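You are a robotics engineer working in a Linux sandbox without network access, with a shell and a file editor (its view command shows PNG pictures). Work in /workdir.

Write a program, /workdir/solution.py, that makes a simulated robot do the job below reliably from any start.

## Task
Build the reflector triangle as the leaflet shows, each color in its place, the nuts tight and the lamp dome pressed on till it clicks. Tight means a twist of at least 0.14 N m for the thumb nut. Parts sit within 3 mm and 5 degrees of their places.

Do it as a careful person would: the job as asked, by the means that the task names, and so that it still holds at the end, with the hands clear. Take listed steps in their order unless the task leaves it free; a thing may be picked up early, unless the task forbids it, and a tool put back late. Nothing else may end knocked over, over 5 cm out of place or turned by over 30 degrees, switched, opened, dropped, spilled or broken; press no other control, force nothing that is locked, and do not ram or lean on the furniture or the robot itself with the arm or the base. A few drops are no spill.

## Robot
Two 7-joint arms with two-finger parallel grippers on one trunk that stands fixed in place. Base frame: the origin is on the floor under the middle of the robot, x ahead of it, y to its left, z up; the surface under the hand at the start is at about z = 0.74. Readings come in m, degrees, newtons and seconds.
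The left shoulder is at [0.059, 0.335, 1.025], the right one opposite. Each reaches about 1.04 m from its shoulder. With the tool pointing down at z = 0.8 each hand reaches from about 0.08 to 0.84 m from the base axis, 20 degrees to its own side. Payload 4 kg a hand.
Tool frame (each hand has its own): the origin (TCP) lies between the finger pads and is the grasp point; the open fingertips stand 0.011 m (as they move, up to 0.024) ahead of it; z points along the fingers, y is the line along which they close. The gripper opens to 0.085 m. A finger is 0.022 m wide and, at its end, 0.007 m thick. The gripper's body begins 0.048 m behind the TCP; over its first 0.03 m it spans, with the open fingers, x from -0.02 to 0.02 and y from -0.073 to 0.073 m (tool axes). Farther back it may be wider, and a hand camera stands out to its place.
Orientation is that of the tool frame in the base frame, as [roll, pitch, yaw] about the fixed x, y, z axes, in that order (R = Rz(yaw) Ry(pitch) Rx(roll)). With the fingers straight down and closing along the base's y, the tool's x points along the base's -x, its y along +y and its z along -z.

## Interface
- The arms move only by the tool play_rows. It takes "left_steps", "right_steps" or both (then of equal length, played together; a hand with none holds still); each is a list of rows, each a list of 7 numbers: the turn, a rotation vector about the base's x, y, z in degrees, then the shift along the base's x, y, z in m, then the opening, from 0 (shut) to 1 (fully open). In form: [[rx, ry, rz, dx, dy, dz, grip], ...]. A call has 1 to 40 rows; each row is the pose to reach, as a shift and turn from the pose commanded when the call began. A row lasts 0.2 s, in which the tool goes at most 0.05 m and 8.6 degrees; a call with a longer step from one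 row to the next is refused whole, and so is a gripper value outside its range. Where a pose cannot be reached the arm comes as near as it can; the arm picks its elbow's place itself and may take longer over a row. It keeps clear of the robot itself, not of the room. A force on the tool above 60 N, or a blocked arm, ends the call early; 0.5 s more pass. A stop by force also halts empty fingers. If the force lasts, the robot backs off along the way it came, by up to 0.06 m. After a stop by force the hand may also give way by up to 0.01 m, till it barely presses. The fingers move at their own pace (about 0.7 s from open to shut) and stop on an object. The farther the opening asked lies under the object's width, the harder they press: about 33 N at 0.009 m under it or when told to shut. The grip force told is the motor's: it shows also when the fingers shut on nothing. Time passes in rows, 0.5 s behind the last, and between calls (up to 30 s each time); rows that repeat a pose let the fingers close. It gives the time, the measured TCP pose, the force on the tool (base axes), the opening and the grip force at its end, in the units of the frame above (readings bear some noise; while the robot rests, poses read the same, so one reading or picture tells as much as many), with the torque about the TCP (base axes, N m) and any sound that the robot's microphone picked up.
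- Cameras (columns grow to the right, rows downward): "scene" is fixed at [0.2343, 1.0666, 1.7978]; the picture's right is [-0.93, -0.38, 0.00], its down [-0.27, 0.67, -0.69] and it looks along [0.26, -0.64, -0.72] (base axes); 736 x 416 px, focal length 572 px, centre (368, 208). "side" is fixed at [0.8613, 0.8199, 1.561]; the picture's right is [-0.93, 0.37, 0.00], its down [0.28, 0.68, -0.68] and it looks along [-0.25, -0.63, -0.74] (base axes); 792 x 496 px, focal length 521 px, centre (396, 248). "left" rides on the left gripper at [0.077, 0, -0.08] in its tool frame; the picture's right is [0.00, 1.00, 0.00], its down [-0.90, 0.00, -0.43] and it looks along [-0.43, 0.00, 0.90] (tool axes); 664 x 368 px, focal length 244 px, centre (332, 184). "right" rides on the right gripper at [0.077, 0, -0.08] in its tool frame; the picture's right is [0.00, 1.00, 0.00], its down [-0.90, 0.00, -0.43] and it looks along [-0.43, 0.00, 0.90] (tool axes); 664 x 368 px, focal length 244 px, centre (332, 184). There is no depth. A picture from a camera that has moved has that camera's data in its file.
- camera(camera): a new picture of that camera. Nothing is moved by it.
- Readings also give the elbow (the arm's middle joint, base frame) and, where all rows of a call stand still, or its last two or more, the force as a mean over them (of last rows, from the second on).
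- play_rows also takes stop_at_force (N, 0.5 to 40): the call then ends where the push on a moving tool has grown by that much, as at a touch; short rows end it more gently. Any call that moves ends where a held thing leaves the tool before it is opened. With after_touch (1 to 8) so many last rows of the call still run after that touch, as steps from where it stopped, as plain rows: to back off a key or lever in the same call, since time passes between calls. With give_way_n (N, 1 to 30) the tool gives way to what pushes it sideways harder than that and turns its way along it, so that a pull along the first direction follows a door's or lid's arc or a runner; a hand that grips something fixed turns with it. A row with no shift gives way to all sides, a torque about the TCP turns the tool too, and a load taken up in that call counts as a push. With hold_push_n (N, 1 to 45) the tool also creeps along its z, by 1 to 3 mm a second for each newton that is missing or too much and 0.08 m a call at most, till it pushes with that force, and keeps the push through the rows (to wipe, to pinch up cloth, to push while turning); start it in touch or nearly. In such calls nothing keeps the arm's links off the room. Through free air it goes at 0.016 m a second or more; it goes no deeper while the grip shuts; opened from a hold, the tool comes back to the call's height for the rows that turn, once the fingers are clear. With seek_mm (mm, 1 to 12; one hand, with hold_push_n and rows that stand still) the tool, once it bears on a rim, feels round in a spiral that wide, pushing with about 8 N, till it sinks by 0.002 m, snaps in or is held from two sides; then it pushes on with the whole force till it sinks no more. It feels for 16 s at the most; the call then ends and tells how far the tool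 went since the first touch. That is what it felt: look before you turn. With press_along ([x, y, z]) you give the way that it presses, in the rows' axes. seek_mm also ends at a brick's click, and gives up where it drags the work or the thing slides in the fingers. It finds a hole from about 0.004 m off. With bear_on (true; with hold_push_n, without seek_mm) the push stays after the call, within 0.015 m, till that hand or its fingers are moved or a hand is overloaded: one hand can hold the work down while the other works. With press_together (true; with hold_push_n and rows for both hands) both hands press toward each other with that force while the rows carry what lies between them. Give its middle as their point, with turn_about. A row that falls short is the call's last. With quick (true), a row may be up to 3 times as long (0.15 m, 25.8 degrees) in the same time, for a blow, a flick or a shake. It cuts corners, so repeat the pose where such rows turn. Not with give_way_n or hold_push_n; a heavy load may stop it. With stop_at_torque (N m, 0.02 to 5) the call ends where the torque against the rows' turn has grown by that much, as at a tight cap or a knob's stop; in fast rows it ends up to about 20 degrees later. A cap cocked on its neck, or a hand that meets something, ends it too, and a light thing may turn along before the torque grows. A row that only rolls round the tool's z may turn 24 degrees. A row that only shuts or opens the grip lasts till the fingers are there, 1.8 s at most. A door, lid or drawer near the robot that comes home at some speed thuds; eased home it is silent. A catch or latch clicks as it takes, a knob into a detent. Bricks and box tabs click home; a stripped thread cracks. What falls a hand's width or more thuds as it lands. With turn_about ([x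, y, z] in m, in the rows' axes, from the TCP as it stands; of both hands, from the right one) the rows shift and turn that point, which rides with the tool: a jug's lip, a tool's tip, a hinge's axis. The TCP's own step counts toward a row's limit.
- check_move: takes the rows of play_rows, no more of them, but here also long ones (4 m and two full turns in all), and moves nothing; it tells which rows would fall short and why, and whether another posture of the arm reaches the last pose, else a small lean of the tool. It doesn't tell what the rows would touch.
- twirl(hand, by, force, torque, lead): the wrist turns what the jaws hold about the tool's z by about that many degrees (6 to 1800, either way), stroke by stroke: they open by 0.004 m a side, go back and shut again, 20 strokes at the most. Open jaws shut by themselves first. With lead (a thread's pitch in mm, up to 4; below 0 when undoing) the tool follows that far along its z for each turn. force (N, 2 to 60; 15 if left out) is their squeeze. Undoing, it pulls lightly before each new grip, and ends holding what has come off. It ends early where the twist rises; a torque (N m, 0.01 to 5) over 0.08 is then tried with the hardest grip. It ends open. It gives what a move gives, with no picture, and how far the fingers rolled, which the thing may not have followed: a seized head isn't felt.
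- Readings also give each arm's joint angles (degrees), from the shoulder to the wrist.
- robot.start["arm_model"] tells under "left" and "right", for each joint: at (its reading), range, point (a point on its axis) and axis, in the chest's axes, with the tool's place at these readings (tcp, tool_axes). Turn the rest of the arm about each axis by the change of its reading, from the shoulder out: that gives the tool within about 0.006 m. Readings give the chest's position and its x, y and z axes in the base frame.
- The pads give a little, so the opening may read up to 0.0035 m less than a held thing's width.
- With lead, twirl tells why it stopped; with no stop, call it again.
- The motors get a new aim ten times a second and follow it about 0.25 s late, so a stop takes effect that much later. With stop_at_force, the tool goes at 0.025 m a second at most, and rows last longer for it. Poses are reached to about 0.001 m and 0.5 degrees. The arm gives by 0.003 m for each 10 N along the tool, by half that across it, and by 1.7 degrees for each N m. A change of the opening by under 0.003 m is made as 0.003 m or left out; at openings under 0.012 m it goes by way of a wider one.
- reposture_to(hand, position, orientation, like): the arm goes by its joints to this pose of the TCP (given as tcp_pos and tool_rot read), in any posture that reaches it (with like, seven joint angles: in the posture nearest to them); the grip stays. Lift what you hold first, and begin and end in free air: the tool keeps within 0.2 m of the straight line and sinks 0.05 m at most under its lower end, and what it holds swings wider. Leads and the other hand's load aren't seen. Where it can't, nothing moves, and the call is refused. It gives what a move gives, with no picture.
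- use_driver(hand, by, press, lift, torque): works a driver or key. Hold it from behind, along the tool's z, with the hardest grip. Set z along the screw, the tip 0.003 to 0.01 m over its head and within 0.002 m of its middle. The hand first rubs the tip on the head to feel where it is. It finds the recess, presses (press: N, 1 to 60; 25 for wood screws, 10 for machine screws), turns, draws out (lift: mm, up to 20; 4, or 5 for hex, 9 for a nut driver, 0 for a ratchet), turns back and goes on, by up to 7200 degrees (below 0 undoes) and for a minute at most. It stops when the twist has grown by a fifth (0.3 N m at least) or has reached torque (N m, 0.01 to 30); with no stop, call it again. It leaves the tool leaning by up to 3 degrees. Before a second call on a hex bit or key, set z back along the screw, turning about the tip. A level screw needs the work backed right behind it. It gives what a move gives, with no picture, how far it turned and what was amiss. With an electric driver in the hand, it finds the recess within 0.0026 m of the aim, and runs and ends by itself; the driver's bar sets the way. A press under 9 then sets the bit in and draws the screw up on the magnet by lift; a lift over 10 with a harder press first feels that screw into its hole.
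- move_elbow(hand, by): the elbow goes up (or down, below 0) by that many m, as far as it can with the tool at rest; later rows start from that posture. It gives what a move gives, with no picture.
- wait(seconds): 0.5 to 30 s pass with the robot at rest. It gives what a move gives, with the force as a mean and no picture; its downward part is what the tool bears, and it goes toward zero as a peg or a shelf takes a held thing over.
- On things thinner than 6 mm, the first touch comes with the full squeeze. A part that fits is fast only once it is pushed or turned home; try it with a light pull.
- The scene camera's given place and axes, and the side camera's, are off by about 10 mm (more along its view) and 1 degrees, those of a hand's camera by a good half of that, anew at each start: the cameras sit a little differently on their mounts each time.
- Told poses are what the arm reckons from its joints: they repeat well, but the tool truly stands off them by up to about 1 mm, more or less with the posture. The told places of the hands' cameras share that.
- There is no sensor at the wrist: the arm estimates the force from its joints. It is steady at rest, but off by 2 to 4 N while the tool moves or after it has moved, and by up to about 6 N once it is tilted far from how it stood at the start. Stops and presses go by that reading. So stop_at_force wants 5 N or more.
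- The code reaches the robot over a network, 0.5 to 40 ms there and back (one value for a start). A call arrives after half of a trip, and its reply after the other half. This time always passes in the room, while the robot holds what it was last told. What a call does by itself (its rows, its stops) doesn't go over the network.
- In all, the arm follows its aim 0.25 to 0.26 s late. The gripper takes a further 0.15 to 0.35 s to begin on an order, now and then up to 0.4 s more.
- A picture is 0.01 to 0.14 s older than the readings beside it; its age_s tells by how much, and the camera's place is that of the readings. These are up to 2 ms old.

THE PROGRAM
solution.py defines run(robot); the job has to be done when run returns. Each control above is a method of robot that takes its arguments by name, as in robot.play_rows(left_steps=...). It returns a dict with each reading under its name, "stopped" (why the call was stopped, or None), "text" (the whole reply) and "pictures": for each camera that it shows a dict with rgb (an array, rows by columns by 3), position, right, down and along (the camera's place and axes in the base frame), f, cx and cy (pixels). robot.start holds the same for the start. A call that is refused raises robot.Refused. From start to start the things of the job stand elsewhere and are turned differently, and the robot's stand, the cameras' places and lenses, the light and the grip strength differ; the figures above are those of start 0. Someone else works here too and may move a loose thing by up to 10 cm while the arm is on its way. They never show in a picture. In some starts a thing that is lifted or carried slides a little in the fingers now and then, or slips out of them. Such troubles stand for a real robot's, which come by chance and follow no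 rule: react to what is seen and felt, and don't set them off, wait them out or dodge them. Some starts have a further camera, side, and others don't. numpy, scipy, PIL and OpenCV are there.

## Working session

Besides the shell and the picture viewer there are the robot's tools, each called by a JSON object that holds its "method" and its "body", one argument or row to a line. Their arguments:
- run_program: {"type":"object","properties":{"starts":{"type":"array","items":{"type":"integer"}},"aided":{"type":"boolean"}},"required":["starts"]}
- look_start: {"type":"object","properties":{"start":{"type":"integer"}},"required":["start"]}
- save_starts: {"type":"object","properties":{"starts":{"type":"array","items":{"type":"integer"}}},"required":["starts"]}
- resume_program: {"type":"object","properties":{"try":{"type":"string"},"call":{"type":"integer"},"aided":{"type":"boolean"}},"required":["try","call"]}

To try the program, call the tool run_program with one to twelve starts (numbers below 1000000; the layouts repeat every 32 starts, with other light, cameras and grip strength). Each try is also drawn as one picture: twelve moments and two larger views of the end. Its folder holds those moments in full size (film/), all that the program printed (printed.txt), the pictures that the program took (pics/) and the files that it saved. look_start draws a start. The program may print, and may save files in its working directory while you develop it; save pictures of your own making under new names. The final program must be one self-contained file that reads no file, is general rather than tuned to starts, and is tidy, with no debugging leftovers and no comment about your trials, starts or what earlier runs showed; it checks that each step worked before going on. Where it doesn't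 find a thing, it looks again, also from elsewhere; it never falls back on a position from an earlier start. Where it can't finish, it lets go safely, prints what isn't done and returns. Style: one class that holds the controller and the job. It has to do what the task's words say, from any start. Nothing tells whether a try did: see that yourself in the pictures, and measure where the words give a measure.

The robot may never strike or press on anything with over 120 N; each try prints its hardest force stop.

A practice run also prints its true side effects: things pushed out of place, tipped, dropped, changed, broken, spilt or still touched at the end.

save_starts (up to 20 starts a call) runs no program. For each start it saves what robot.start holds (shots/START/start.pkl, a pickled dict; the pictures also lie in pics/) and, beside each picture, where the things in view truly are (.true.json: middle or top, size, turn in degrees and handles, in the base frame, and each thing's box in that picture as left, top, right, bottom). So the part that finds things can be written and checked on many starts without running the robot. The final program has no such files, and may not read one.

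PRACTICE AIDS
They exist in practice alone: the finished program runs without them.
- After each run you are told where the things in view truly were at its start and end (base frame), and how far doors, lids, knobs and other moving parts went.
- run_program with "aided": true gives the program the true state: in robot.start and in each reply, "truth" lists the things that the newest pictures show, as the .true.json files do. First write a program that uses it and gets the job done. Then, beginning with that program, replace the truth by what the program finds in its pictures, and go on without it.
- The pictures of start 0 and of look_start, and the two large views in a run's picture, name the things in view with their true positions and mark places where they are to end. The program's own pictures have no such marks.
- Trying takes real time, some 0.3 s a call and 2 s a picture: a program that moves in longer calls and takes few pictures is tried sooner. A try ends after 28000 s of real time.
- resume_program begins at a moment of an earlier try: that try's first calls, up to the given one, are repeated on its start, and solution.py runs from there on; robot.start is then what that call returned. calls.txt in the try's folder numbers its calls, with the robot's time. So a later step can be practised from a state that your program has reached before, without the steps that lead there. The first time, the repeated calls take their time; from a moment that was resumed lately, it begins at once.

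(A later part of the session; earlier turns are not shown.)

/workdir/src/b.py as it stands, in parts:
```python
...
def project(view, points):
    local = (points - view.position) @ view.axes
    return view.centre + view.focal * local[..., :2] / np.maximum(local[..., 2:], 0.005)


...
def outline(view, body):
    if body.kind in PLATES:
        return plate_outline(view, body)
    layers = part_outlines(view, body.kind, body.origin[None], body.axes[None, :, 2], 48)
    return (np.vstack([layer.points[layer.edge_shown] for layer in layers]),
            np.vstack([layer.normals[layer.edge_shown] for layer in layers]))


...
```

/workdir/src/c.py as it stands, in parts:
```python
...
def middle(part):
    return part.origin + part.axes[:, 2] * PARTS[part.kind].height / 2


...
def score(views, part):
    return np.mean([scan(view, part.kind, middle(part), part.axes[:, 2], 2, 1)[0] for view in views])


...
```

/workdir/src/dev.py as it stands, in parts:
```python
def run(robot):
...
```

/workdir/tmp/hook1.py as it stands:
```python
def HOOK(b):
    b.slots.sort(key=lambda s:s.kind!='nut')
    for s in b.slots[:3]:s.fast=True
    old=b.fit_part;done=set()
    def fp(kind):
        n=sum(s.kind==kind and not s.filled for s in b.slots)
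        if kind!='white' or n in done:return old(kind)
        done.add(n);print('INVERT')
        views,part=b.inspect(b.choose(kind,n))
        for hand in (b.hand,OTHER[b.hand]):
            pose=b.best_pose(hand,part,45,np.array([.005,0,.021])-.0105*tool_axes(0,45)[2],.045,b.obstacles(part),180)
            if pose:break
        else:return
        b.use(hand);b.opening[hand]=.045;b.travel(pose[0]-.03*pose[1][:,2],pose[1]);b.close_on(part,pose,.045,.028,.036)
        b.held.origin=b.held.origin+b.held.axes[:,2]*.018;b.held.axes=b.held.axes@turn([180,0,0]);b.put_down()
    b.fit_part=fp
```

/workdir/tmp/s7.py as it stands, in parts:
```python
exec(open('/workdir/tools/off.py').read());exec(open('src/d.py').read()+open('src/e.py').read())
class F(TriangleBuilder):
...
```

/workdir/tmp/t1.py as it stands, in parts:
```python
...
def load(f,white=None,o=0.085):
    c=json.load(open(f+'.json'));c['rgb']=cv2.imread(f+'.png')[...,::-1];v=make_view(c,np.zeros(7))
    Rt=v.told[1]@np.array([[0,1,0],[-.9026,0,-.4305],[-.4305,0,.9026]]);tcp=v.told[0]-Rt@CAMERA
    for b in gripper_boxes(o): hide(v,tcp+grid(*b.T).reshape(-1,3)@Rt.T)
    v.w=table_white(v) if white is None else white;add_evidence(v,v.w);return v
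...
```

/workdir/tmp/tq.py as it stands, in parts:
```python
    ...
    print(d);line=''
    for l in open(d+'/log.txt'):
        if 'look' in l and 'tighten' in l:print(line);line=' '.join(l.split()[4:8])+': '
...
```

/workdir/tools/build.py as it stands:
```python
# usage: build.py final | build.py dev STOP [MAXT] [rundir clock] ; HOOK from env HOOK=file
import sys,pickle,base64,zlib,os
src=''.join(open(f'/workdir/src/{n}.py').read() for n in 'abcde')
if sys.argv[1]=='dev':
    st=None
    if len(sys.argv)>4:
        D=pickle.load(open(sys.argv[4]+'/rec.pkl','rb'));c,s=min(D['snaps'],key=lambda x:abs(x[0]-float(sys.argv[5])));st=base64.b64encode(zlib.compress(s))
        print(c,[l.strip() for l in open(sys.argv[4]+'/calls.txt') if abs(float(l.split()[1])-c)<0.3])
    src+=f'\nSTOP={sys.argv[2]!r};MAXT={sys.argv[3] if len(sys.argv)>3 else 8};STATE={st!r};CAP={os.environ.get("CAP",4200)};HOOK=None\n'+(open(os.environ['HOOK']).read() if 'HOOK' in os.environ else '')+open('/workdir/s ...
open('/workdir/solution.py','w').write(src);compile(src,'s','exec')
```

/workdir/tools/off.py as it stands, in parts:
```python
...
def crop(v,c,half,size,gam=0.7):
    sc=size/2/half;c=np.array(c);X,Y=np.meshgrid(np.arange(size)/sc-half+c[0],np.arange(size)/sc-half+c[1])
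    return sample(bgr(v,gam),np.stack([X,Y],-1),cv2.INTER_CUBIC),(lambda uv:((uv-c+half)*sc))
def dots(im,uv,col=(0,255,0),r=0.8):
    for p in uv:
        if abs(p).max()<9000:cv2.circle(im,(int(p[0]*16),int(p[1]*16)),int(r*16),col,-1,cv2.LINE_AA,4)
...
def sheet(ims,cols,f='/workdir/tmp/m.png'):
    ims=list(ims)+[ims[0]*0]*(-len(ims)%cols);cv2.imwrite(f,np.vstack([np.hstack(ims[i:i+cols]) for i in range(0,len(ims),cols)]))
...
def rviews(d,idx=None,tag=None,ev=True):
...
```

{"method": "run_program", "body": {
  "starts": [81,33,38,55]
}}

```text
start 81: the program ran to its end; ended at 0 s after 0 calls; force stops 0; side effects: none; picture: runs/019_start81/film.png
truly, at the start (base frame, m): back plate middle [0.606, 0.07, 0.764], turned -90.0 degrees; white round reflector middle [0.572, -0.169, 0.758], turned -90.0 degrees; red round reflector middle [0.502, -0.102, 0.758], turned -90.0 degrees; yellow round reflector middle [0.654, -0.355, 0.754], turned 49.0 degrees; red round reflector middle [0.576, -0.414, 0.749], turned -72.0 degrees; white round reflector middle [0.487, -0.405, 0.749], turned -64.0 degrees; red round reflector middle [0.766, -0.29, 0.758], turned -165.0 degrees; yellow round reflector middle [0.502, -0.169, 0.758], turned -90.0 degrees; red round reflector middle [0.594, -0.098, 0.758], turned -121.0 degrees; white round reflector middle [0.656, -0.098, 0.758], turned 17.0 degrees; red round reflector middle [0.502, -0.236, 0.758], turned -90.0 degrees; yellow round reflector middle [0.572, -0.236, 0.758], turned -90.0 degrees; red round reflector middle [0.746, -0.36, 0.749], turned -30.0 degrees; flasher unit middle [0.712, 0.205, 0.758], turned -90.0 degrees; orange face plate middle [0.511, 0.379, 0.765], turned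 10.0 degrees; thumb nut middle [0.717, -0.14, 0.757], turned -90.0 degrees
truly, at the end (base frame, m): back plate middle [0.606, 0.07, 0.764], turned -90.0 degrees; white round reflector middle [0.572, -0.169, 0.758], turned -90.0 degrees; red round reflector middle [0.502, -0.102, 0.758], turned -90.0 degrees; yellow round reflector middle [0.654, -0.355, 0.754], turned 49.0 degrees; red round reflector middle [0.576, -0.414, 0.749], turned -72.0 degrees; white round reflector middle [0.487, -0.405, 0.749], turned -64.0 degrees; red round reflector middle [0.766, -0.29, 0.758], turned -165.0 degrees; yellow round reflector middle [0.502, -0.169, 0.758], turned -90.0 degrees; red round reflector middle [0.594, -0.098, 0.758], turned -121.0 degrees; white round reflector middle [0.656, -0.098, 0.758], turned 17.0 degrees; red round reflector middle [0.502, -0.236, 0.758], turned -90.0 degrees; yellow round reflector middle [0.572, -0.236, 0.758], turned -90.0 degrees; red round reflector middle [0.746, -0.36, 0.749], turned -30.0 degrees; flasher unit middle [0.712, 0.205, 0.758], turned -90.0 degrees; orange face plate middle [0.511, 0.379, 0.765], turned 10.0 degrees; thumb nut middle [0.717, -0.14, 0.757], turned -90.0 degrees
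Traceback (most recent call last):
  File "solution.py", line 1499, in run
    b.build()
    ~~~~~~~^^
  File "solution.py", line 1382, in build
    if self.failures >= 12 or not self.next_step():
                                  ~~~~~~~~~~~~~~^^
  File "solution.py", line 1490, in next_step
    snaps.append((s.now['clock'],pickle.dumps({k:v for k,v in vars(s).items() if k not in('robot','now')})));save()
                                 ~~~~~~~~~~~~^^^^^^^^^^^^^^^^^^^^^^^^^^^^^^^^^^^^^^^^^^^^^^^^^^^^^^^^^^^^^
AttributeError: Can't get local object 'HOOK.<locals>.fp'
filled 0 fast 3 clock 0.0 real 0 []

start 33: the program ran to its end; ended at 0 s after 0 calls; force stops 0; side effects: none; picture: runs/019_start33/film.png
truly, at the start (base frame, m): back plate middle [0.606, 0.07, 0.764], turned -90.0 degrees; white round reflector middle [0.572, -0.169, 0.758], turned -90.0 degrees; red round reflector middle [0.502, -0.102, 0.758], turned -90.0 degrees; yellow round reflector middle [0.775, -0.34, 0.755], turned 80.0 degrees; red round reflector middle [0.449, -0.358, 0.749], turned 99.0 degrees; white round reflector middle [0.551, -0.4, 0.749], turned -177.0 degrees; red round reflector middle [0.698, -0.337, 0.758], turned 24.0 degrees; yellow round reflector middle [0.502, -0.169, 0.758], turned -90.0 degrees; red round reflector middle [0.572, -0.102, 0.758], turned -90.0 degrees; white round reflector middle [0.642, -0.102, 0.758], turned -90.0 degrees; red round reflector middle [0.502, -0.236, 0.758], turned -90.0 degrees; yellow round reflector middle [0.572, -0.236, 0.758], turned -90.0 degrees; red round reflector middle [0.664, -0.212, 0.758], turned 165.0 degrees; flasher unit middle [0.712, 0.205, 0.758], turned -90.0 degrees; orange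 face plate middle [0.529, 0.35, 0.765], turned 3.0 degrees; thumb nut middle [0.698, -0.132, 0.757], turned 169.0 degrees
truly, at the end (base frame, m): back plate middle [0.606, 0.07, 0.764], turned -90.0 degrees; white round reflector middle [0.572, -0.169, 0.758], turned -90.0 degrees; red round reflector middle [0.502, -0.102, 0.758], turned -90.0 degrees; yellow round reflector middle [0.775, -0.34, 0.755], turned 80.0 degrees; red round reflector middle [0.449, -0.358, 0.749], turned 99.0 degrees; white round reflector middle [0.551, -0.4, 0.749], turned -177.0 degrees; red round reflector middle [0.698, -0.337, 0.758], turned 24.0 degrees; yellow round reflector middle [0.502, -0.169, 0.758], turned -90.0 degrees; red round reflector middle [0.572, -0.102, 0.758], turned -90.0 degrees; white round reflector middle [0.642, -0.102, 0.758], turned -90.0 degrees; red round reflector middle [0.502, -0.236, 0.758], turned -90.0 degrees; yellow round reflector middle [0.572, -0.236, 0.758], turned -90.0 degrees; red round reflector middle [0.664, -0.212, 0.758], turned 165.0 degrees; flasher unit middle [0.712, 0.205, 0.758], turned -90.0 degrees; orange face plate middle [0.529, 0.35, 0.765], turned 3.0 degrees; thumb nut middle [0.698, -0.132, 0.757], turned 169.0 degrees
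Traceback (most recent call last):
  File "solution.py", line 1499, in run
    b.build()
    ~~~~~~~^^
  File "solution.py", line 1382, in build
    if self.failures >= 12 or not self.next_step():
                                  ~~~~~~~~~~~~~~^^
  File "solution.py", line 1490, in next_step
    snaps.append((s.now['clock'],pickle.dumps({k:v for k,v in vars(s).items() if k not in('robot','now')})));save()
                                 ~~~~~~~~~~~~^^^^^^^^^^^^^^^^^^^^^^^^^^^^^^^^^^^^^^^^^^^^^^^^^^^^^^^^^^^^^
AttributeError: Can't get local object 'HOOK.<locals>.fp'
filled 0 fast 3 clock 0.0 real 0 []

start 38: the program ran to its end; ended at 0 s after 0 calls; force stops 0; side effects: none; picture: runs/019_start38/film.png
truly, at the start (base frame, m): back plate middle [0.606, 0.22, 0.764], turned -90.0 degrees; white round reflector middle [0.578, -0.03, 0.758], turned 46.0 degrees; red round reflector middle [0.502, 0.048, 0.758], turned -90.0 degrees; yellow round reflector middle [0.774, -0.145, 0.756], turned -62.0 degrees; red round reflector middle [0.483, -0.196, 0.756], turned 121.0 degrees; white round reflector middle [0.558, -0.261, 0.749], turned -25.0 degrees; red round reflector middle [0.642, -0.019, 0.758], turned -90.0 degrees; yellow round reflector middle [0.502, -0.019, 0.758], turned -90.0 degrees; red round reflector middle [0.572, 0.048, 0.758], turned -90.0 degrees; white round reflector middle [0.642, 0.058, 0.758], turned -19.0 degrees; red round reflector middle [0.502, -0.086, 0.758], turned -90.0 degrees; yellow round reflector middle [0.572, -0.086, 0.758], turned -90.0 degrees; red round reflector middle [0.787, -0.067, 0.749], turned -29.0 degrees; flasher unit middle [0.712, 0.355, 0.758], turned -90.0 degrees; orange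 face plate middle [0.476, 0.511, 0.761], turned 79.0 degrees; thumb nut middle [0.702, 0.019, 0.757], turned -157.0 degrees
truly, at the end (base frame, m): back plate middle [0.606, 0.22, 0.764], turned -90.0 degrees; white round reflector middle [0.578, -0.03, 0.758], turned 46.0 degrees; red round reflector middle [0.502, 0.048, 0.758], turned -90.0 degrees; yellow round reflector middle [0.774, -0.145, 0.756], turned -62.0 degrees; red round reflector middle [0.483, -0.196, 0.756], turned 121.0 degrees; white round reflector middle [0.558, -0.261, 0.749], turned -25.0 degrees; red round reflector middle [0.642, -0.019, 0.758], turned -90.0 degrees; yellow round reflector middle [0.502, -0.019, 0.758], turned -90.0 degrees; red round reflector middle [0.572, 0.048, 0.758], turned -90.0 degrees; white round reflector middle [0.642, 0.058, 0.758], turned -19.0 degrees; red round reflector middle [0.502, -0.086, 0.758], turned -90.0 degrees; yellow round reflector middle [0.572, -0.086, 0.758], turned -90.0 degrees; red round reflector middle [0.787, -0.067, 0.749], turned -29.0 degrees; flasher unit middle [0.712, 0.355, 0.758], turned -90.0 degrees; orange face plate middle [0.476, 0.511, 0.761], turned 79.0 degrees; thumb nut middle [0.702, 0.019, 0.757], turned -157.0 degrees
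Traceback (most recent call last):
  File "solution.py", line 1499, in run
    b.build()
    ~~~~~~~^^
  File "solution.py", line 1382, in build
    if self.failures >= 12 or not self.next_step():
                                  ~~~~~~~~~~~~~~^^
  File "solution.py", line 1490, in next_step
    snaps.append((s.now['clock'],pickle.dumps({k:v for k,v in vars(s).items() if k not in('robot','now')})));save()
                                 ~~~~~~~~~~~~^^^^^^^^^^^^^^^^^^^^^^^^^^^^^^^^^^^^^^^^^^^^^^^^^^^^^^^^^^^^^
AttributeError: Can't get local object 'HOOK.<locals>.fp'
filled 0 fast 3 clock 0.0 real 0 []

start 55: the program ran to its end; ended at 0 s after 0 calls; force stops 0; side effects: none; picture: runs/019_start55/film.png
truly, at the start (base frame, m): back plate middle [0.606, 0.17, 0.764], turned -90.0 degrees; white round reflector middle [0.572, -0.069, 0.758], turned -90.0 degrees; red round reflector middle [0.502, -0.002, 0.758], turned -90.0 degrees; yellow round reflector middle [0.744, -0.249, 0.755], turned 5.0 degrees; red round reflector middle [0.572, -0.203, 0.758], turned -90.0 degrees; white round reflector middle [0.429, -0.183, 0.749], turned 121.0 degrees; red round reflector middle [0.659, -0.256, 0.753], turned 102.0 degrees; yellow round reflector middle [0.502, -0.069, 0.758], turned -90.0 degrees; red round reflector middle [0.572, -0.002, 0.758], turned -90.0 degrees; white round reflector middle [0.642, -0.002, 0.758], turned -90.0 degrees; red round reflector middle [0.502, -0.136, 0.758], turned -90.0 degrees; yellow round reflector middle [0.572, -0.136, 0.758], turned -90.0 degrees; red round reflector middle [0.64, -0.13, 0.758], turned 27.0 degrees; flasher unit middle [0.724, 0.399, 0.758], turned -1.0 degrees; orange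 face plate middle [0.517, 0.438, 0.765], turned 178.0 degrees; thumb nut middle [0.704, -0.019, 0.757], turned -89.0 degrees
truly, at the end (base frame, m): back plate middle [0.606, 0.17, 0.764], turned -90.0 degrees; white round reflector middle [0.572, -0.069, 0.758], turned -90.0 degrees; red round reflector middle [0.502, -0.002, 0.758], turned -90.0 degrees; yellow round reflector middle [0.744, -0.249, 0.755], turned 5.0 degrees; red round reflector middle [0.572, -0.203, 0.758], turned -90.0 degrees; white round reflector middle [0.429, -0.183, 0.749], turned 121.0 degrees; red round reflector middle [0.659, -0.256, 0.753], turned 102.0 degrees; yellow round reflector middle [0.502, -0.069, 0.758], turned -90.0 degrees; red round reflector middle [0.572, -0.002, 0.758], turned -90.0 degrees; white round reflector middle [0.642, -0.002, 0.758], turned -90.0 degrees; red round reflector middle [0.502, -0.136, 0.758], turned -90.0 degrees; yellow round reflector middle [0.572, -0.136, 0.758], turned -90.0 degrees; red round reflector middle [0.64, -0.13, 0.758], turned 27.0 degrees; flasher unit middle [0.724, 0.399, 0.758], turned -1.0 degrees; orange face plate middle [0.517, 0.438, 0.765], turned 178.0 degrees; thumb nut middle [0.704, -0.019, 0.757], turned -89.0 degrees
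Traceback (most recent call last):
  File "solution.py", line 1499, in run
    b.build()
    ~~~~~~~^^
  File "solution.py", line 1382, in build
    if self.failures >= 12 or not self.next_step():
                                  ~~~~~~~~~~~~~~^^
  File "solution.py", line 1490, in next_step
    snaps.append((s.now['clock'],pickle.dumps({k:v for k,v in vars(s).items() if k not in('robot','now')})));save()
                                 ~~~~~~~~~~~~^^^^^^^^^^^^^^^^^^^^^^^^^^^^^^^^^^^^^^^^^^^^^^^^^^^^^^^^^^^^^
AttributeError: Can't get local object 'HOOK.<locals>.fp'
filled 0 fast 3 clock 0.0 real 0 []
```

```bash
cd /workdir && sed -i "s/if k not in('robot','now')}/if k not in('robot','now') and not callable(v)}/" src/dev.py && cat > tools/smoke.py <<'E'
import sys,os,pickle
os.chdir('/workdir/tmp');sys.path.insert(0,'/workdir')
import solution
class R:
    class Refused(Exception):pass
    start=pickle.load(open('/workdir/shots/0/start.pkl','rb'))
    def __getattr__(s,n):
        def f(**k):sys.stdout=sys.__stdout__;print('smoke ok:',n,k);os._exit(0)
        return f
solution.run(R())
E
HOOK=tmp/hook1.py CAP=900 python3 tools/build.py dev red 8; python3 -u tools/smoke.py
```

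```text
smoke ok: reposture_to {'hand': 'left', 'position': [0.478666, 0.33502360000000003, 1.0248], 'orientation': [180, 0, -100], 'like': [0, 20, 0, 90, 0, 70, 100]}
```

{"method": "run_program", "body": {
  "starts": [81,33,38]
}}

```text
start 81: the program ran to its end; ended at 450 s after 340 calls; force stops 0; side effects: none; picture: runs/020_start81/film.png
truly, at the start (base frame, m): back plate middle [0.606, 0.07, 0.764], turned -90.0 degrees; white round reflector middle [0.572, -0.169, 0.758], turned -90.0 degrees; red round reflector middle [0.502, -0.102, 0.758], turned -90.0 degrees; yellow round reflector middle [0.654, -0.355, 0.754], turned 49.0 degrees; red round reflector middle [0.576, -0.414, 0.749], turned -72.0 degrees; white round reflector middle [0.487, -0.405, 0.749], turned -64.0 degrees; red round reflector middle [0.766, -0.29, 0.758], turned -165.0 degrees; yellow round reflector middle [0.502, -0.169, 0.758], turned -90.0 degrees; red round reflector middle [0.594, -0.098, 0.758], turned -121.0 degrees; white round reflector middle [0.656, -0.098, 0.758], turned 17.0 degrees; red round reflector middle [0.502, -0.236, 0.758], turned -90.0 degrees; yellow round reflector middle [0.572, -0.236, 0.758], turned -90.0 degrees; red round reflector middle [0.746, -0.36, 0.749], turned -30.0 degrees; flasher unit middle [0.712, 0.205, 0.758], turned -90.0 degrees; orange face plate middle [0.511, 0.379, 0.765], turned 10.0 degrees; thumb nut middle [0.717, -0.14, 0.757], turned -90.0 degrees
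truly, at the end (base frame, m): back plate middle [0.606, 0.069, 0.764], turned -90.0 degrees; white round reflector middle [0.572, -0.169, 0.758], turned -90.0 degrees; red round reflector middle [0.502, -0.102, 0.758], turned -90.0 degrees; yellow round reflector middle [0.654, -0.355, 0.754], turned 49.0 degrees; red round reflector middle [0.576, -0.414, 0.749], turned -72.0 degrees; white round reflector middle [0.487, -0.405, 0.749], turned -64.0 degrees; red round reflector middle [0.766, -0.29, 0.758], turned -165.0 degrees; yellow round reflector middle [0.502, -0.169, 0.758], turned -90.0 degrees; red round reflector middle [0.594, -0.098, 0.758], turned -121.0 degrees; white round reflector middle [0.656, -0.098, 0.758], turned 17.0 degrees; red round reflector middle [0.502, -0.236, 0.758], turned -90.0 degrees; yellow round reflector middle [0.572, -0.236, 0.758], turned -90.0 degrees; red round reflector middle [0.746, -0.36, 0.749], turned -30.0 degrees; flasher unit middle [0.712, 0.205, 0.758], turned -90.0 degrees; orange face plate middle [0.511, 0.379, 0.765], turned 10.0 degrees; thumb nut middle [0.553, 0.028, 0.777], turned -69.0 degrees
filled 2 fast 3 clock 449.9 real 622 ['133s the nut part is not where it was seen', '259s the nut part is not where it was seen', '286s the nut part is not where it was seen', '308s the nut part is not where it was seen', '336s the nut part is not where it was seen', '362s the nut part is not where it was seen', '384s the nut part is not where it was seen', '412s the nut part is not where it was seen', '435s the nut part is not where it was seen']

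start 33: the program ran to its end; ended at 489 s after 367 calls; force stops 0; side effects: none; picture: runs/020_start33/film.png
truly, at the start (base frame, m): back plate middle [0.606, 0.07, 0.764], turned -90.0 degrees; white round reflector middle [0.572, -0.169, 0.758], turned -90.0 degrees; red round reflector middle [0.502, -0.102, 0.758], turned -90.0 degrees; yellow round reflector middle [0.775, -0.34, 0.755], turned 80.0 degrees; red round reflector middle [0.449, -0.358, 0.749], turned 99.0 degrees; white round reflector middle [0.551, -0.4, 0.749], turned -177.0 degrees; red round reflector middle [0.698, -0.337, 0.758], turned 24.0 degrees; yellow round reflector middle [0.502, -0.169, 0.758], turned -90.0 degrees; red round reflector middle [0.572, -0.102, 0.758], turned -90.0 degrees; white round reflector middle [0.642, -0.102, 0.758], turned -90.0 degrees; red round reflector middle [0.502, -0.236, 0.758], turned -90.0 degrees; yellow round reflector middle [0.572, -0.236, 0.758], turned -90.0 degrees; red round reflector middle [0.664, -0.212, 0.758], turned 165.0 degrees; flasher unit middle [0.712, 0.205, 0.758], turned -90.0 degrees; orange face plate middle [0.529, 0.35, 0.765], turned 3.0 degrees; thumb nut middle [0.698, -0.132, 0.757], turned 169.0 degrees
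truly, at the end (base frame, m): back plate middle [0.606, 0.071, 0.764], turned -90.0 degrees; white round reflector middle [0.52, -0.028, 0.763], turned -81.0 degrees; red round reflector middle [0.502, -0.102, 0.758], turned -90.0 degrees; yellow round reflector middle [0.775, -0.34, 0.755], turned 80.0 degrees; red round reflector middle [0.449, -0.358, 0.749], turned 99.0 degrees; white round reflector middle [0.693, 0.07, 0.763], turned -124.0 degrees; red round reflector middle [0.698, -0.337, 0.758], turned 24.0 degrees; yellow round reflector middle [0.502, -0.169, 0.758], turned -90.0 degrees; red round reflector middle [0.572, -0.102, 0.758], turned -90.0 degrees; white round reflector middle [0.521, 0.171, 0.763], turned -70.0 degrees; red round reflector middle [0.502, -0.236, 0.758], turned -90.0 degrees; yellow round reflector middle [0.572, -0.236, 0.758], turned -90.0 degrees; red round reflector middle [0.664, -0.212, 0.758], turned 165.0 degrees; flasher unit middle [0.712, 0.205, 0.758], turned -90.0 degrees; orange face plate middle [0.529, 0.35, 0.765], turned 3.0 degrees; thumb nut middle [0.626, 0.071, 0.777], turned -171.0 degrees
filled 6 fast 3 clock 489.2 real 692 ['236s the white part is not where it was seen', '292s the fingers did not close on the white part', '336s the white part is not where it was seen', '352s the white part is not where it was seen', '416s the white part is not where it was seen']

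start 38: the program ran to its end; ended at 597 s after 450 calls; force stops 0; side effects: none; picture: runs/020_start38/film.png
truly, at the start (base frame, m): back plate middle [0.606, 0.22, 0.764], turned -90.0 degrees; white round reflector middle [0.578, -0.03, 0.758], turned 46.0 degrees; red round reflector middle [0.502, 0.048, 0.758], turned -90.0 degrees; yellow round reflector middle [0.774, -0.145, 0.756], turned -62.0 degrees; red round reflector middle [0.483, -0.196, 0.756], turned 121.0 degrees; white round reflector middle [0.558, -0.261, 0.749], turned -25.0 degrees; red round reflector middle [0.642, -0.019, 0.758], turned -90.0 degrees; yellow round reflector middle [0.502, -0.019, 0.758], turned -90.0 degrees; red round reflector middle [0.572, 0.048, 0.758], turned -90.0 degrees; white round reflector middle [0.642, 0.058, 0.758], turned -19.0 degrees; red round reflector middle [0.502, -0.086, 0.758], turned -90.0 degrees; yellow round reflector middle [0.572, -0.086, 0.758], turned -90.0 degrees; red round reflector middle [0.787, -0.067, 0.749], turned -29.0 degrees; flasher unit middle [0.712, 0.355, 0.758], turned -90.0 degrees; orange face plate middle [0.476, 0.511, 0.761], turned 79.0 degrees; thumb nut middle [0.702, 0.019, 0.757], turned -157.0 degrees
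truly, at the end (base frame, m): back plate middle [0.605, 0.221, 0.764], turned -90.0 degrees; white round reflector middle [0.33, 0.052, 0.749], turned 82.0 degrees; red round reflector middle [0.502, 0.048, 0.758], turned -90.0 degrees; yellow round reflector middle [0.774, -0.145, 0.755], turned -62.0 degrees; red round reflector middle [0.483, -0.196, 0.756], turned 120.0 degrees; white round reflector middle [0.518, 0.121, 0.763], turned -1.0 degrees; red round reflector middle [0.642, -0.019, 0.758], turned -90.0 degrees; yellow round reflector middle [0.502, -0.019, 0.758], turned -90.0 degrees; red round reflector middle [0.6, 0.021, 0.758], turned -89.0 degrees; white round reflector middle [0.519, 0.321, 0.763], turned 2.0 degrees; red round reflector middle [0.502, -0.086, 0.758], turned -90.0 degrees; yellow round reflector middle [0.572, -0.086, 0.758], turned -90.0 degrees; red round reflector middle [0.787, -0.067, 0.749], turned -29.0 degrees; flasher unit middle [0.712, 0.355, 0.758], turned -90.0 degrees; orange face plate middle [0.476, 0.511, 0.761], turned 79.0 degrees; thumb nut middle [0.624, 0.22, 0.777], turned -145.0 degrees
filled 5 fast 3 clock 596.6 real 882 ['240s the white part is not where it was seen', '301s the left arm fell short of its aim', '328s the white part is not where it was seen', '401s the white part is not where it was seen', '426s the white part is not where it was seen', '485s the white part is not where it was seen', '502s the white part is not where it was seen', '519s the white part is not where it was seen', '583s the white part is not where it was seen']
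```

```bash
cd /workdir && cat > tools/brief.py <<'E'
# brief.py rundir [t0 t1] : one line per step
import sys,re
t0,t1=(float(sys.argv[2]),float(sys.argv[3])) if len(sys.argv)>2 else (0,1e9)
for st in ('\n'+open(sys.argv[1]+'/log.txt').read()).split('\nSTEP')[1:]:
    ls=st.split('\n');t=float(ls[0].split()[0])
    if not t0<=t<=t1:continue
    o=f'{t:.0f} {ls[0].split()[3][2:-2]}:';n=0
    for l in ls[1:]:
        m=re.search(r'measure #(\d+) \w+\[(.*?)\] t(\S+) sc(\S+) su(\S+)',l)
        if m:o+=f" #{m[1]}({','.join('%.0f'%(float(x)*1e3) for x in m[2].split(','))} t{float(m[3]):.0f} {m[4][1:]}/{m[5]})"
        elif l.startswith('    plan'):w=l.split();o+=f" [{w[1][0]} lean{w[3]} tw{w[5]} {'stage' if w[-1]=='None' else 'direct'}]"
        elif 'CHECK' in l:o+=' CHECK'+re.search(r'\[.*?\]',l)[0].replace(' ','')
        elif 'probe' in l:o+=' p'
        elif 'HEARD' in l:o+=' HEARD'+l.split('HEARD')[1][:8]
        elif 'TEXT' in l:o+=' TEXT'+l[9:70]
        elif 'touch' in l:o+=' touch:'+l.split()[2]
        elif 'stroke' in l:o+=f' {l.split()[1]}:{float(l.split()[2])*100:.0f}'
        elif l.startswith(('INVERT','SURVEY')):o+=' '+l[:6]
        elif l.startswith('Looking'):o+=' !'+l[19:60]
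    print(o)
E
for s in 81 33 38; do echo == $s; python3 tools/brief.py runs/020_start$s 100 999; done
```

```text
== 81
107 nut: #25(797,-177,756 t180 .89/1.00) [r lean142 tw38 stage] #26(780,-169,767 t117 .06/0.59) !nut part is not where it was seen.
146 nut: #30(717,-140,749 t0 .93/1.00) [r lean0 tw123 direct] #31(718,-140,749 t0 .87/1.00) CHECK[-0.2,-0.4,0.3] p
173 nut: #35(844,-214,756 t180 .86/1.00) [r lean142 tw341 stage] #36(844,-215,756 t180 .84/0.99)
213 nut: #38(630,-295,749 t0 .93/1.00) [r lean0 tw76 direct] #39(630,-295,749 t0 .94/1.00) CHECK[-0.1,0.3,0.3] p p
247 nut: #43(335,-36,764 t115 .09/0.68) !nut part is not where it was seen.
269 nut: #47(339,-50,756 t180 .00/1.00) [l lean135 tw75 stage] #48(342,-50,756 t180 .92/0.99) [l lean135 tw144 stage] #49(338,-46,756 t180 .87/0.98) !nut part is not where it was seen.
297 nut: #53(339,-50,756 t180 .00/1.00) [l lean135 tw164 stage] #54(338,-47,756 t180 .91/0.98) !nut part is not where it was seen. TEXTNone clock: 310.8 | left_tcp_pos: [0.3496, -0.0816, 0.7923] | TEXTNone clock: 311.7 | left_tcp_pos: [0.3499, -0.0819, 0.8084] | TEXTNone clock: 313.2 | left_tcp_pos: [0.3496, -0.0811, 0.8197] |
320 nut: #58(339,-50,756 t180 .99/1.00) [l lean135 tw105 stage] #59(341,-48,756 t180 .92/0.99) [l lean135 tw144 stage] #60(339,-46,756 t180 .88/0.97) !nut part is not where it was seen.
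348 nut: #64(338,-50,756 t180 .00/1.00) [l lean135 tw125 stage] #65(340,-47,756 t180 .91/0.99) [l lean135 tw144 stage] #66(339,-46,756 t180 .89/0.98) !nut part is not where it was seen.
374 nut: #70(339,-50,756 t180 .99/1.00) [l lean135 tw164 stage] #71(337,-47,756 t180 .91/0.99) !nut part is not where it was seen. TEXTNone clock: 387.4 | left_tcp_pos: [0.3499, -0.0807, 0.7911] | TEXTNone clock: 388.4 | left_tcp_pos: [0.3495, -0.0798, 0.8055] | TEXTNone clock: 389.8 | left_tcp_pos: [0.3498, -0.0806, 0.819] | 
397 nut: #75(339,-50,756 t180 .97/1.00) [l lean135 tw95 stage] #76(341,-48,756 t180 .91/0.99) [l lean135 tw134 stage] #77(339,-47,756 t180 .89/0.97) !nut part is not where it was seen.
424 nut: #81(339,-50,756 t180 .98/1.00) [l lean135 tw115 stage] #82(341,-47,756 t180 .92/0.99) !nut part is not where it was seen.
446 nut:
== 33
104 nut: #25(785,-252,740 t0 .85/1.00) [r lean10 tw173 direct] #26(785,-251,740 t0 .75/0.97) CHECK[-0.1,-0.3,0.1] p
143 nut: #30(720,-186,749 t0 .95/1.00) [r lean0 tw197 direct] #31(720,-186,749 t0 .91/1.00) CHECK[0.0,0.1,0.2] p
169 nut: #35(698,-130,749 t0 .93/1.00) [r lean0 tw212 direct] #36(698,-131,749 t0 .93/1.00) CHECK[-0.2,0.1,0.1] p
195 white: INVERT #40(551,-399,740 t0 .50/0.88) touch:put_down
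223 white: #42(336,-5,769 t43 0.25/0.16) !white part is not where it was seen.
246 white: #46(642,-101,750 t0 .73/0.93) [l lean10 tw107 direct] #47(642,-101,750 t0 .79/0.91) CHECK[0.2,0.9,-0.3] p
274 white: INVERT #51(572,-168,750 t0 .72/0.89) !fingers did not close on the white part.
303 white: #55(615,-203,749 t0 .67/0.91) [l lean20 tw214 direct] #56(615,-202,750 t0 .62/0.86) CHECK[0.4,-0.5,-0.9] p
330 white: INVERT #60(286,37,752 t114 .19/0.64) !white part is not where it was seen.
345 white: #64(287,34,758 t112 .33/0.77) !white part is not where it was seen.
361 white: SURVEY #78(579,73,745 t137 0.08/0.58) !white part is not where it was seen.
424 white: #82(287,34,759 t112 .48/0.85) [l lean67 tw213 stage] #83(287,34,759 t112 .44/0.88)
454 white: #85(325,24,740 t0 .62/0.96) [l lean0 tw290 direct] #86(325,24,740 t0 .60/0.93) CHECK[0.8,-0.6,-0.6] p
483 red:
== 38
102 nut: #25(638,-208,740 t0 .90/1.00) [r lean10 tw248 direct] #26(638,-208,740 t0 .88/1.00) CHECK[-0.1,-0.2,0.1] p
138 nut: #30(681,-193,743 t48 .70/0.94) [r lean20 tw77 direct] #31(681,-192,745 t53 .64/0.91) CHECK[0.0,0.1,0.9] p
171 nut: #35(703,18,749 t0 .95/1.00) [l lean10 tw96 direct] #36(703,18,749 t0 .95/1.00) CHECK[-0.0,-0.2,0.1] p
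205 white: INVERT #40(579,-30,749 t0 .72/0.88) touch:put_down
233 white: #42(331,51,752 t0 .14/0.64) !white part is not where it was seen.
250 white: #46(642,57,749 t0 .67/0.95) [l lean0 tw255 direct] #47(642,57,749 t0 .74/0.96) CHECK[0.1,1.1,-0.8] p
277 white: INVERT #51(559,-262,740 t0 .50/0.91) TEXTNone clock: 300.7 | left_tcp_pos: [0.3892, -0.151, 0.831] | l TEXTNone clock: 301.4 | left_tcp_pos: [0.3894, -0.1509, 0.8306] | !left arm fell short of its aim. TEXTNone clock: 303.1 | left_tcp_pos: [0.3894, -0.1509, 0.8307] | touch:let_go TEXTNone clock: 309.8 | left_tcp_pos: [0.3909, -0.1501, 0.7775] | TEXTNone clock: 311.3 | left_tcp_pos: [0.3886, -0.1509, 0.8232] | TEXTNone clock: 312.7 | left_tcp_pos: [0.3886, -0.151, 0.8233] | 
321 white: #55(331,51,758 t180 .19/0.88) !white part is not where it was seen.
337 white: #59(342,-152,758 t111 .36/0.88) [l lean66 tw292 stage] #60(342,-152,758 t111 .32/0.88)
366 white: #62(328,-86,740 t0 .61/0.95) [l lean0 tw317 direct] #63(329,-86,740 t0 .54/0.90) CHECK[0.1,0.5,-0.5] p
395 white: INVERT #67(331,51,758 t180 .19/0.79) !white part is not where it was seen.
410 white: #71(861,-108,766 t88 0.24/0.20) !white part is not where it was seen.
437 white: SURVEY #85(331,51,752 t20 .23/0.66) !white part is not where it was seen.
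495 white: #89(331,51,752 t14 .24/0.73) !white part is not where it was seen.
512 white: #93(607,272,758 t141 .12/0.72) !white part is not where it was seen.
527 white: SURVEY #107(331,51,758 t180 .17/0.88) !white part is not where it was seen.
593 white:
```

```bash
cd /workdir; cat > tmp/s8.py <<'E'
exec(open('/workdir/tools/off.py').read())
ims=[]
for d,groups in (('81',[(24,25,26),(42,43),(46,47,48,49)]),('33',[(41,42),(59,60),(63,64)]),('38',[(41,42),(54,55),(66,67),(58,59,60)])):
    V,D=rviews('runs/020_start'+d,idx=sum(groups,()),ev=True);V={v.n:v for v in V}
    for g in groups:
        b=[b for c,a,b in V[g[1]].fits if c=='measure'][0]
        for i in g:
            v=V[i];im,m=crop(v,project(v,middle(b)),60,170);dots(im,m(project(v,outline(v,b)[0])),r=0.3);cv2.putText(im,f'{d} #{i} {score([v],b):.2f}',(2,11),0,.4,(255,255,0));ims.append(im)
sheet(ims,8)
E
python3 tmp/s8.py; grep -h TEXT runs/020_start81/log.txt runs/020_start38/log.txt | sed 's/left_ft_force.*| *[a-z_ ]*:* *\[/ [/' | cut -c1-260 | sed -n '1p;4p;7p;10p'; grep -h "TEXT" runs/020_start38/log.txt | head -n 1 | rev | cut -c1-90 | rev;  grep -h "TEXT" runs/020_start81/log.txt | head -n 1 | rev | cut -c1-90 | rev; grep "look #5[234]" runs/020_start81/log.txt
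```

```text
    TEXT None clock: 310.8 | left_tcp_pos: [0.3496, -0.0816, 0.7923] | left_tool_rot: [-179.5, 44.7, -69.4] |  [ 0.3496 -0.0816  0.7923] [61.6, 79.5, 11.3, 27.0, -0.6, 117.4, 14.4]
    TEXT None clock: 387.4 | left_tcp_pos: [0.3499, -0.0807, 0.7911] | left_tool_rot: [-179.7, 45.0, -69.7] |  [ 0.3499 -0.0807  0.7911] [61.5, 79.8, 10.9, 26.7, -0.2, 117.7, 14.6]
    TEXT None clock: 300.7 | left_tcp_pos: [0.3892, -0.151, 0.831] | left_tool_rot: [-115.8, -24.6, -53.0] |  [ 0.3892 -0.151   0.831 ] [92.8, 69.3, 20.7, 68.5, 44.5, 75.5, -68.1]
    TEXT None clock: 309.8 | left_tcp_pos: [0.3909, -0.1501, 0.7775] | left_tool_rot: [-116.2, -24.7, -52.8] |  [ 0.3909 -0.1501  0.7775] [92.3, 74.9, 20.3, 66.4, 43.9, 73.3, -71.2]
  look #52 fit_part/pick_up/inspect left 301.0 [0.3675 0.0119 0.8477] q [57, 32, 17, 104, -12, 46, 16]
  look #53 fit_part/pick_up/inspect left 303.9 [ 0.3151 -0.0589  0.8332] q [68, 36, 17, 100, -14, 46, 6]
  look #54 fp/fit_part/pick_up left 307.6 [ 0.3488 -0.0781  0.7885] q [62, 79, 11, 29, -1, 116, 14]bash: rev: command not found
bash: rev: command not found
bash: rev: command not found
bash: rev: command not found
```

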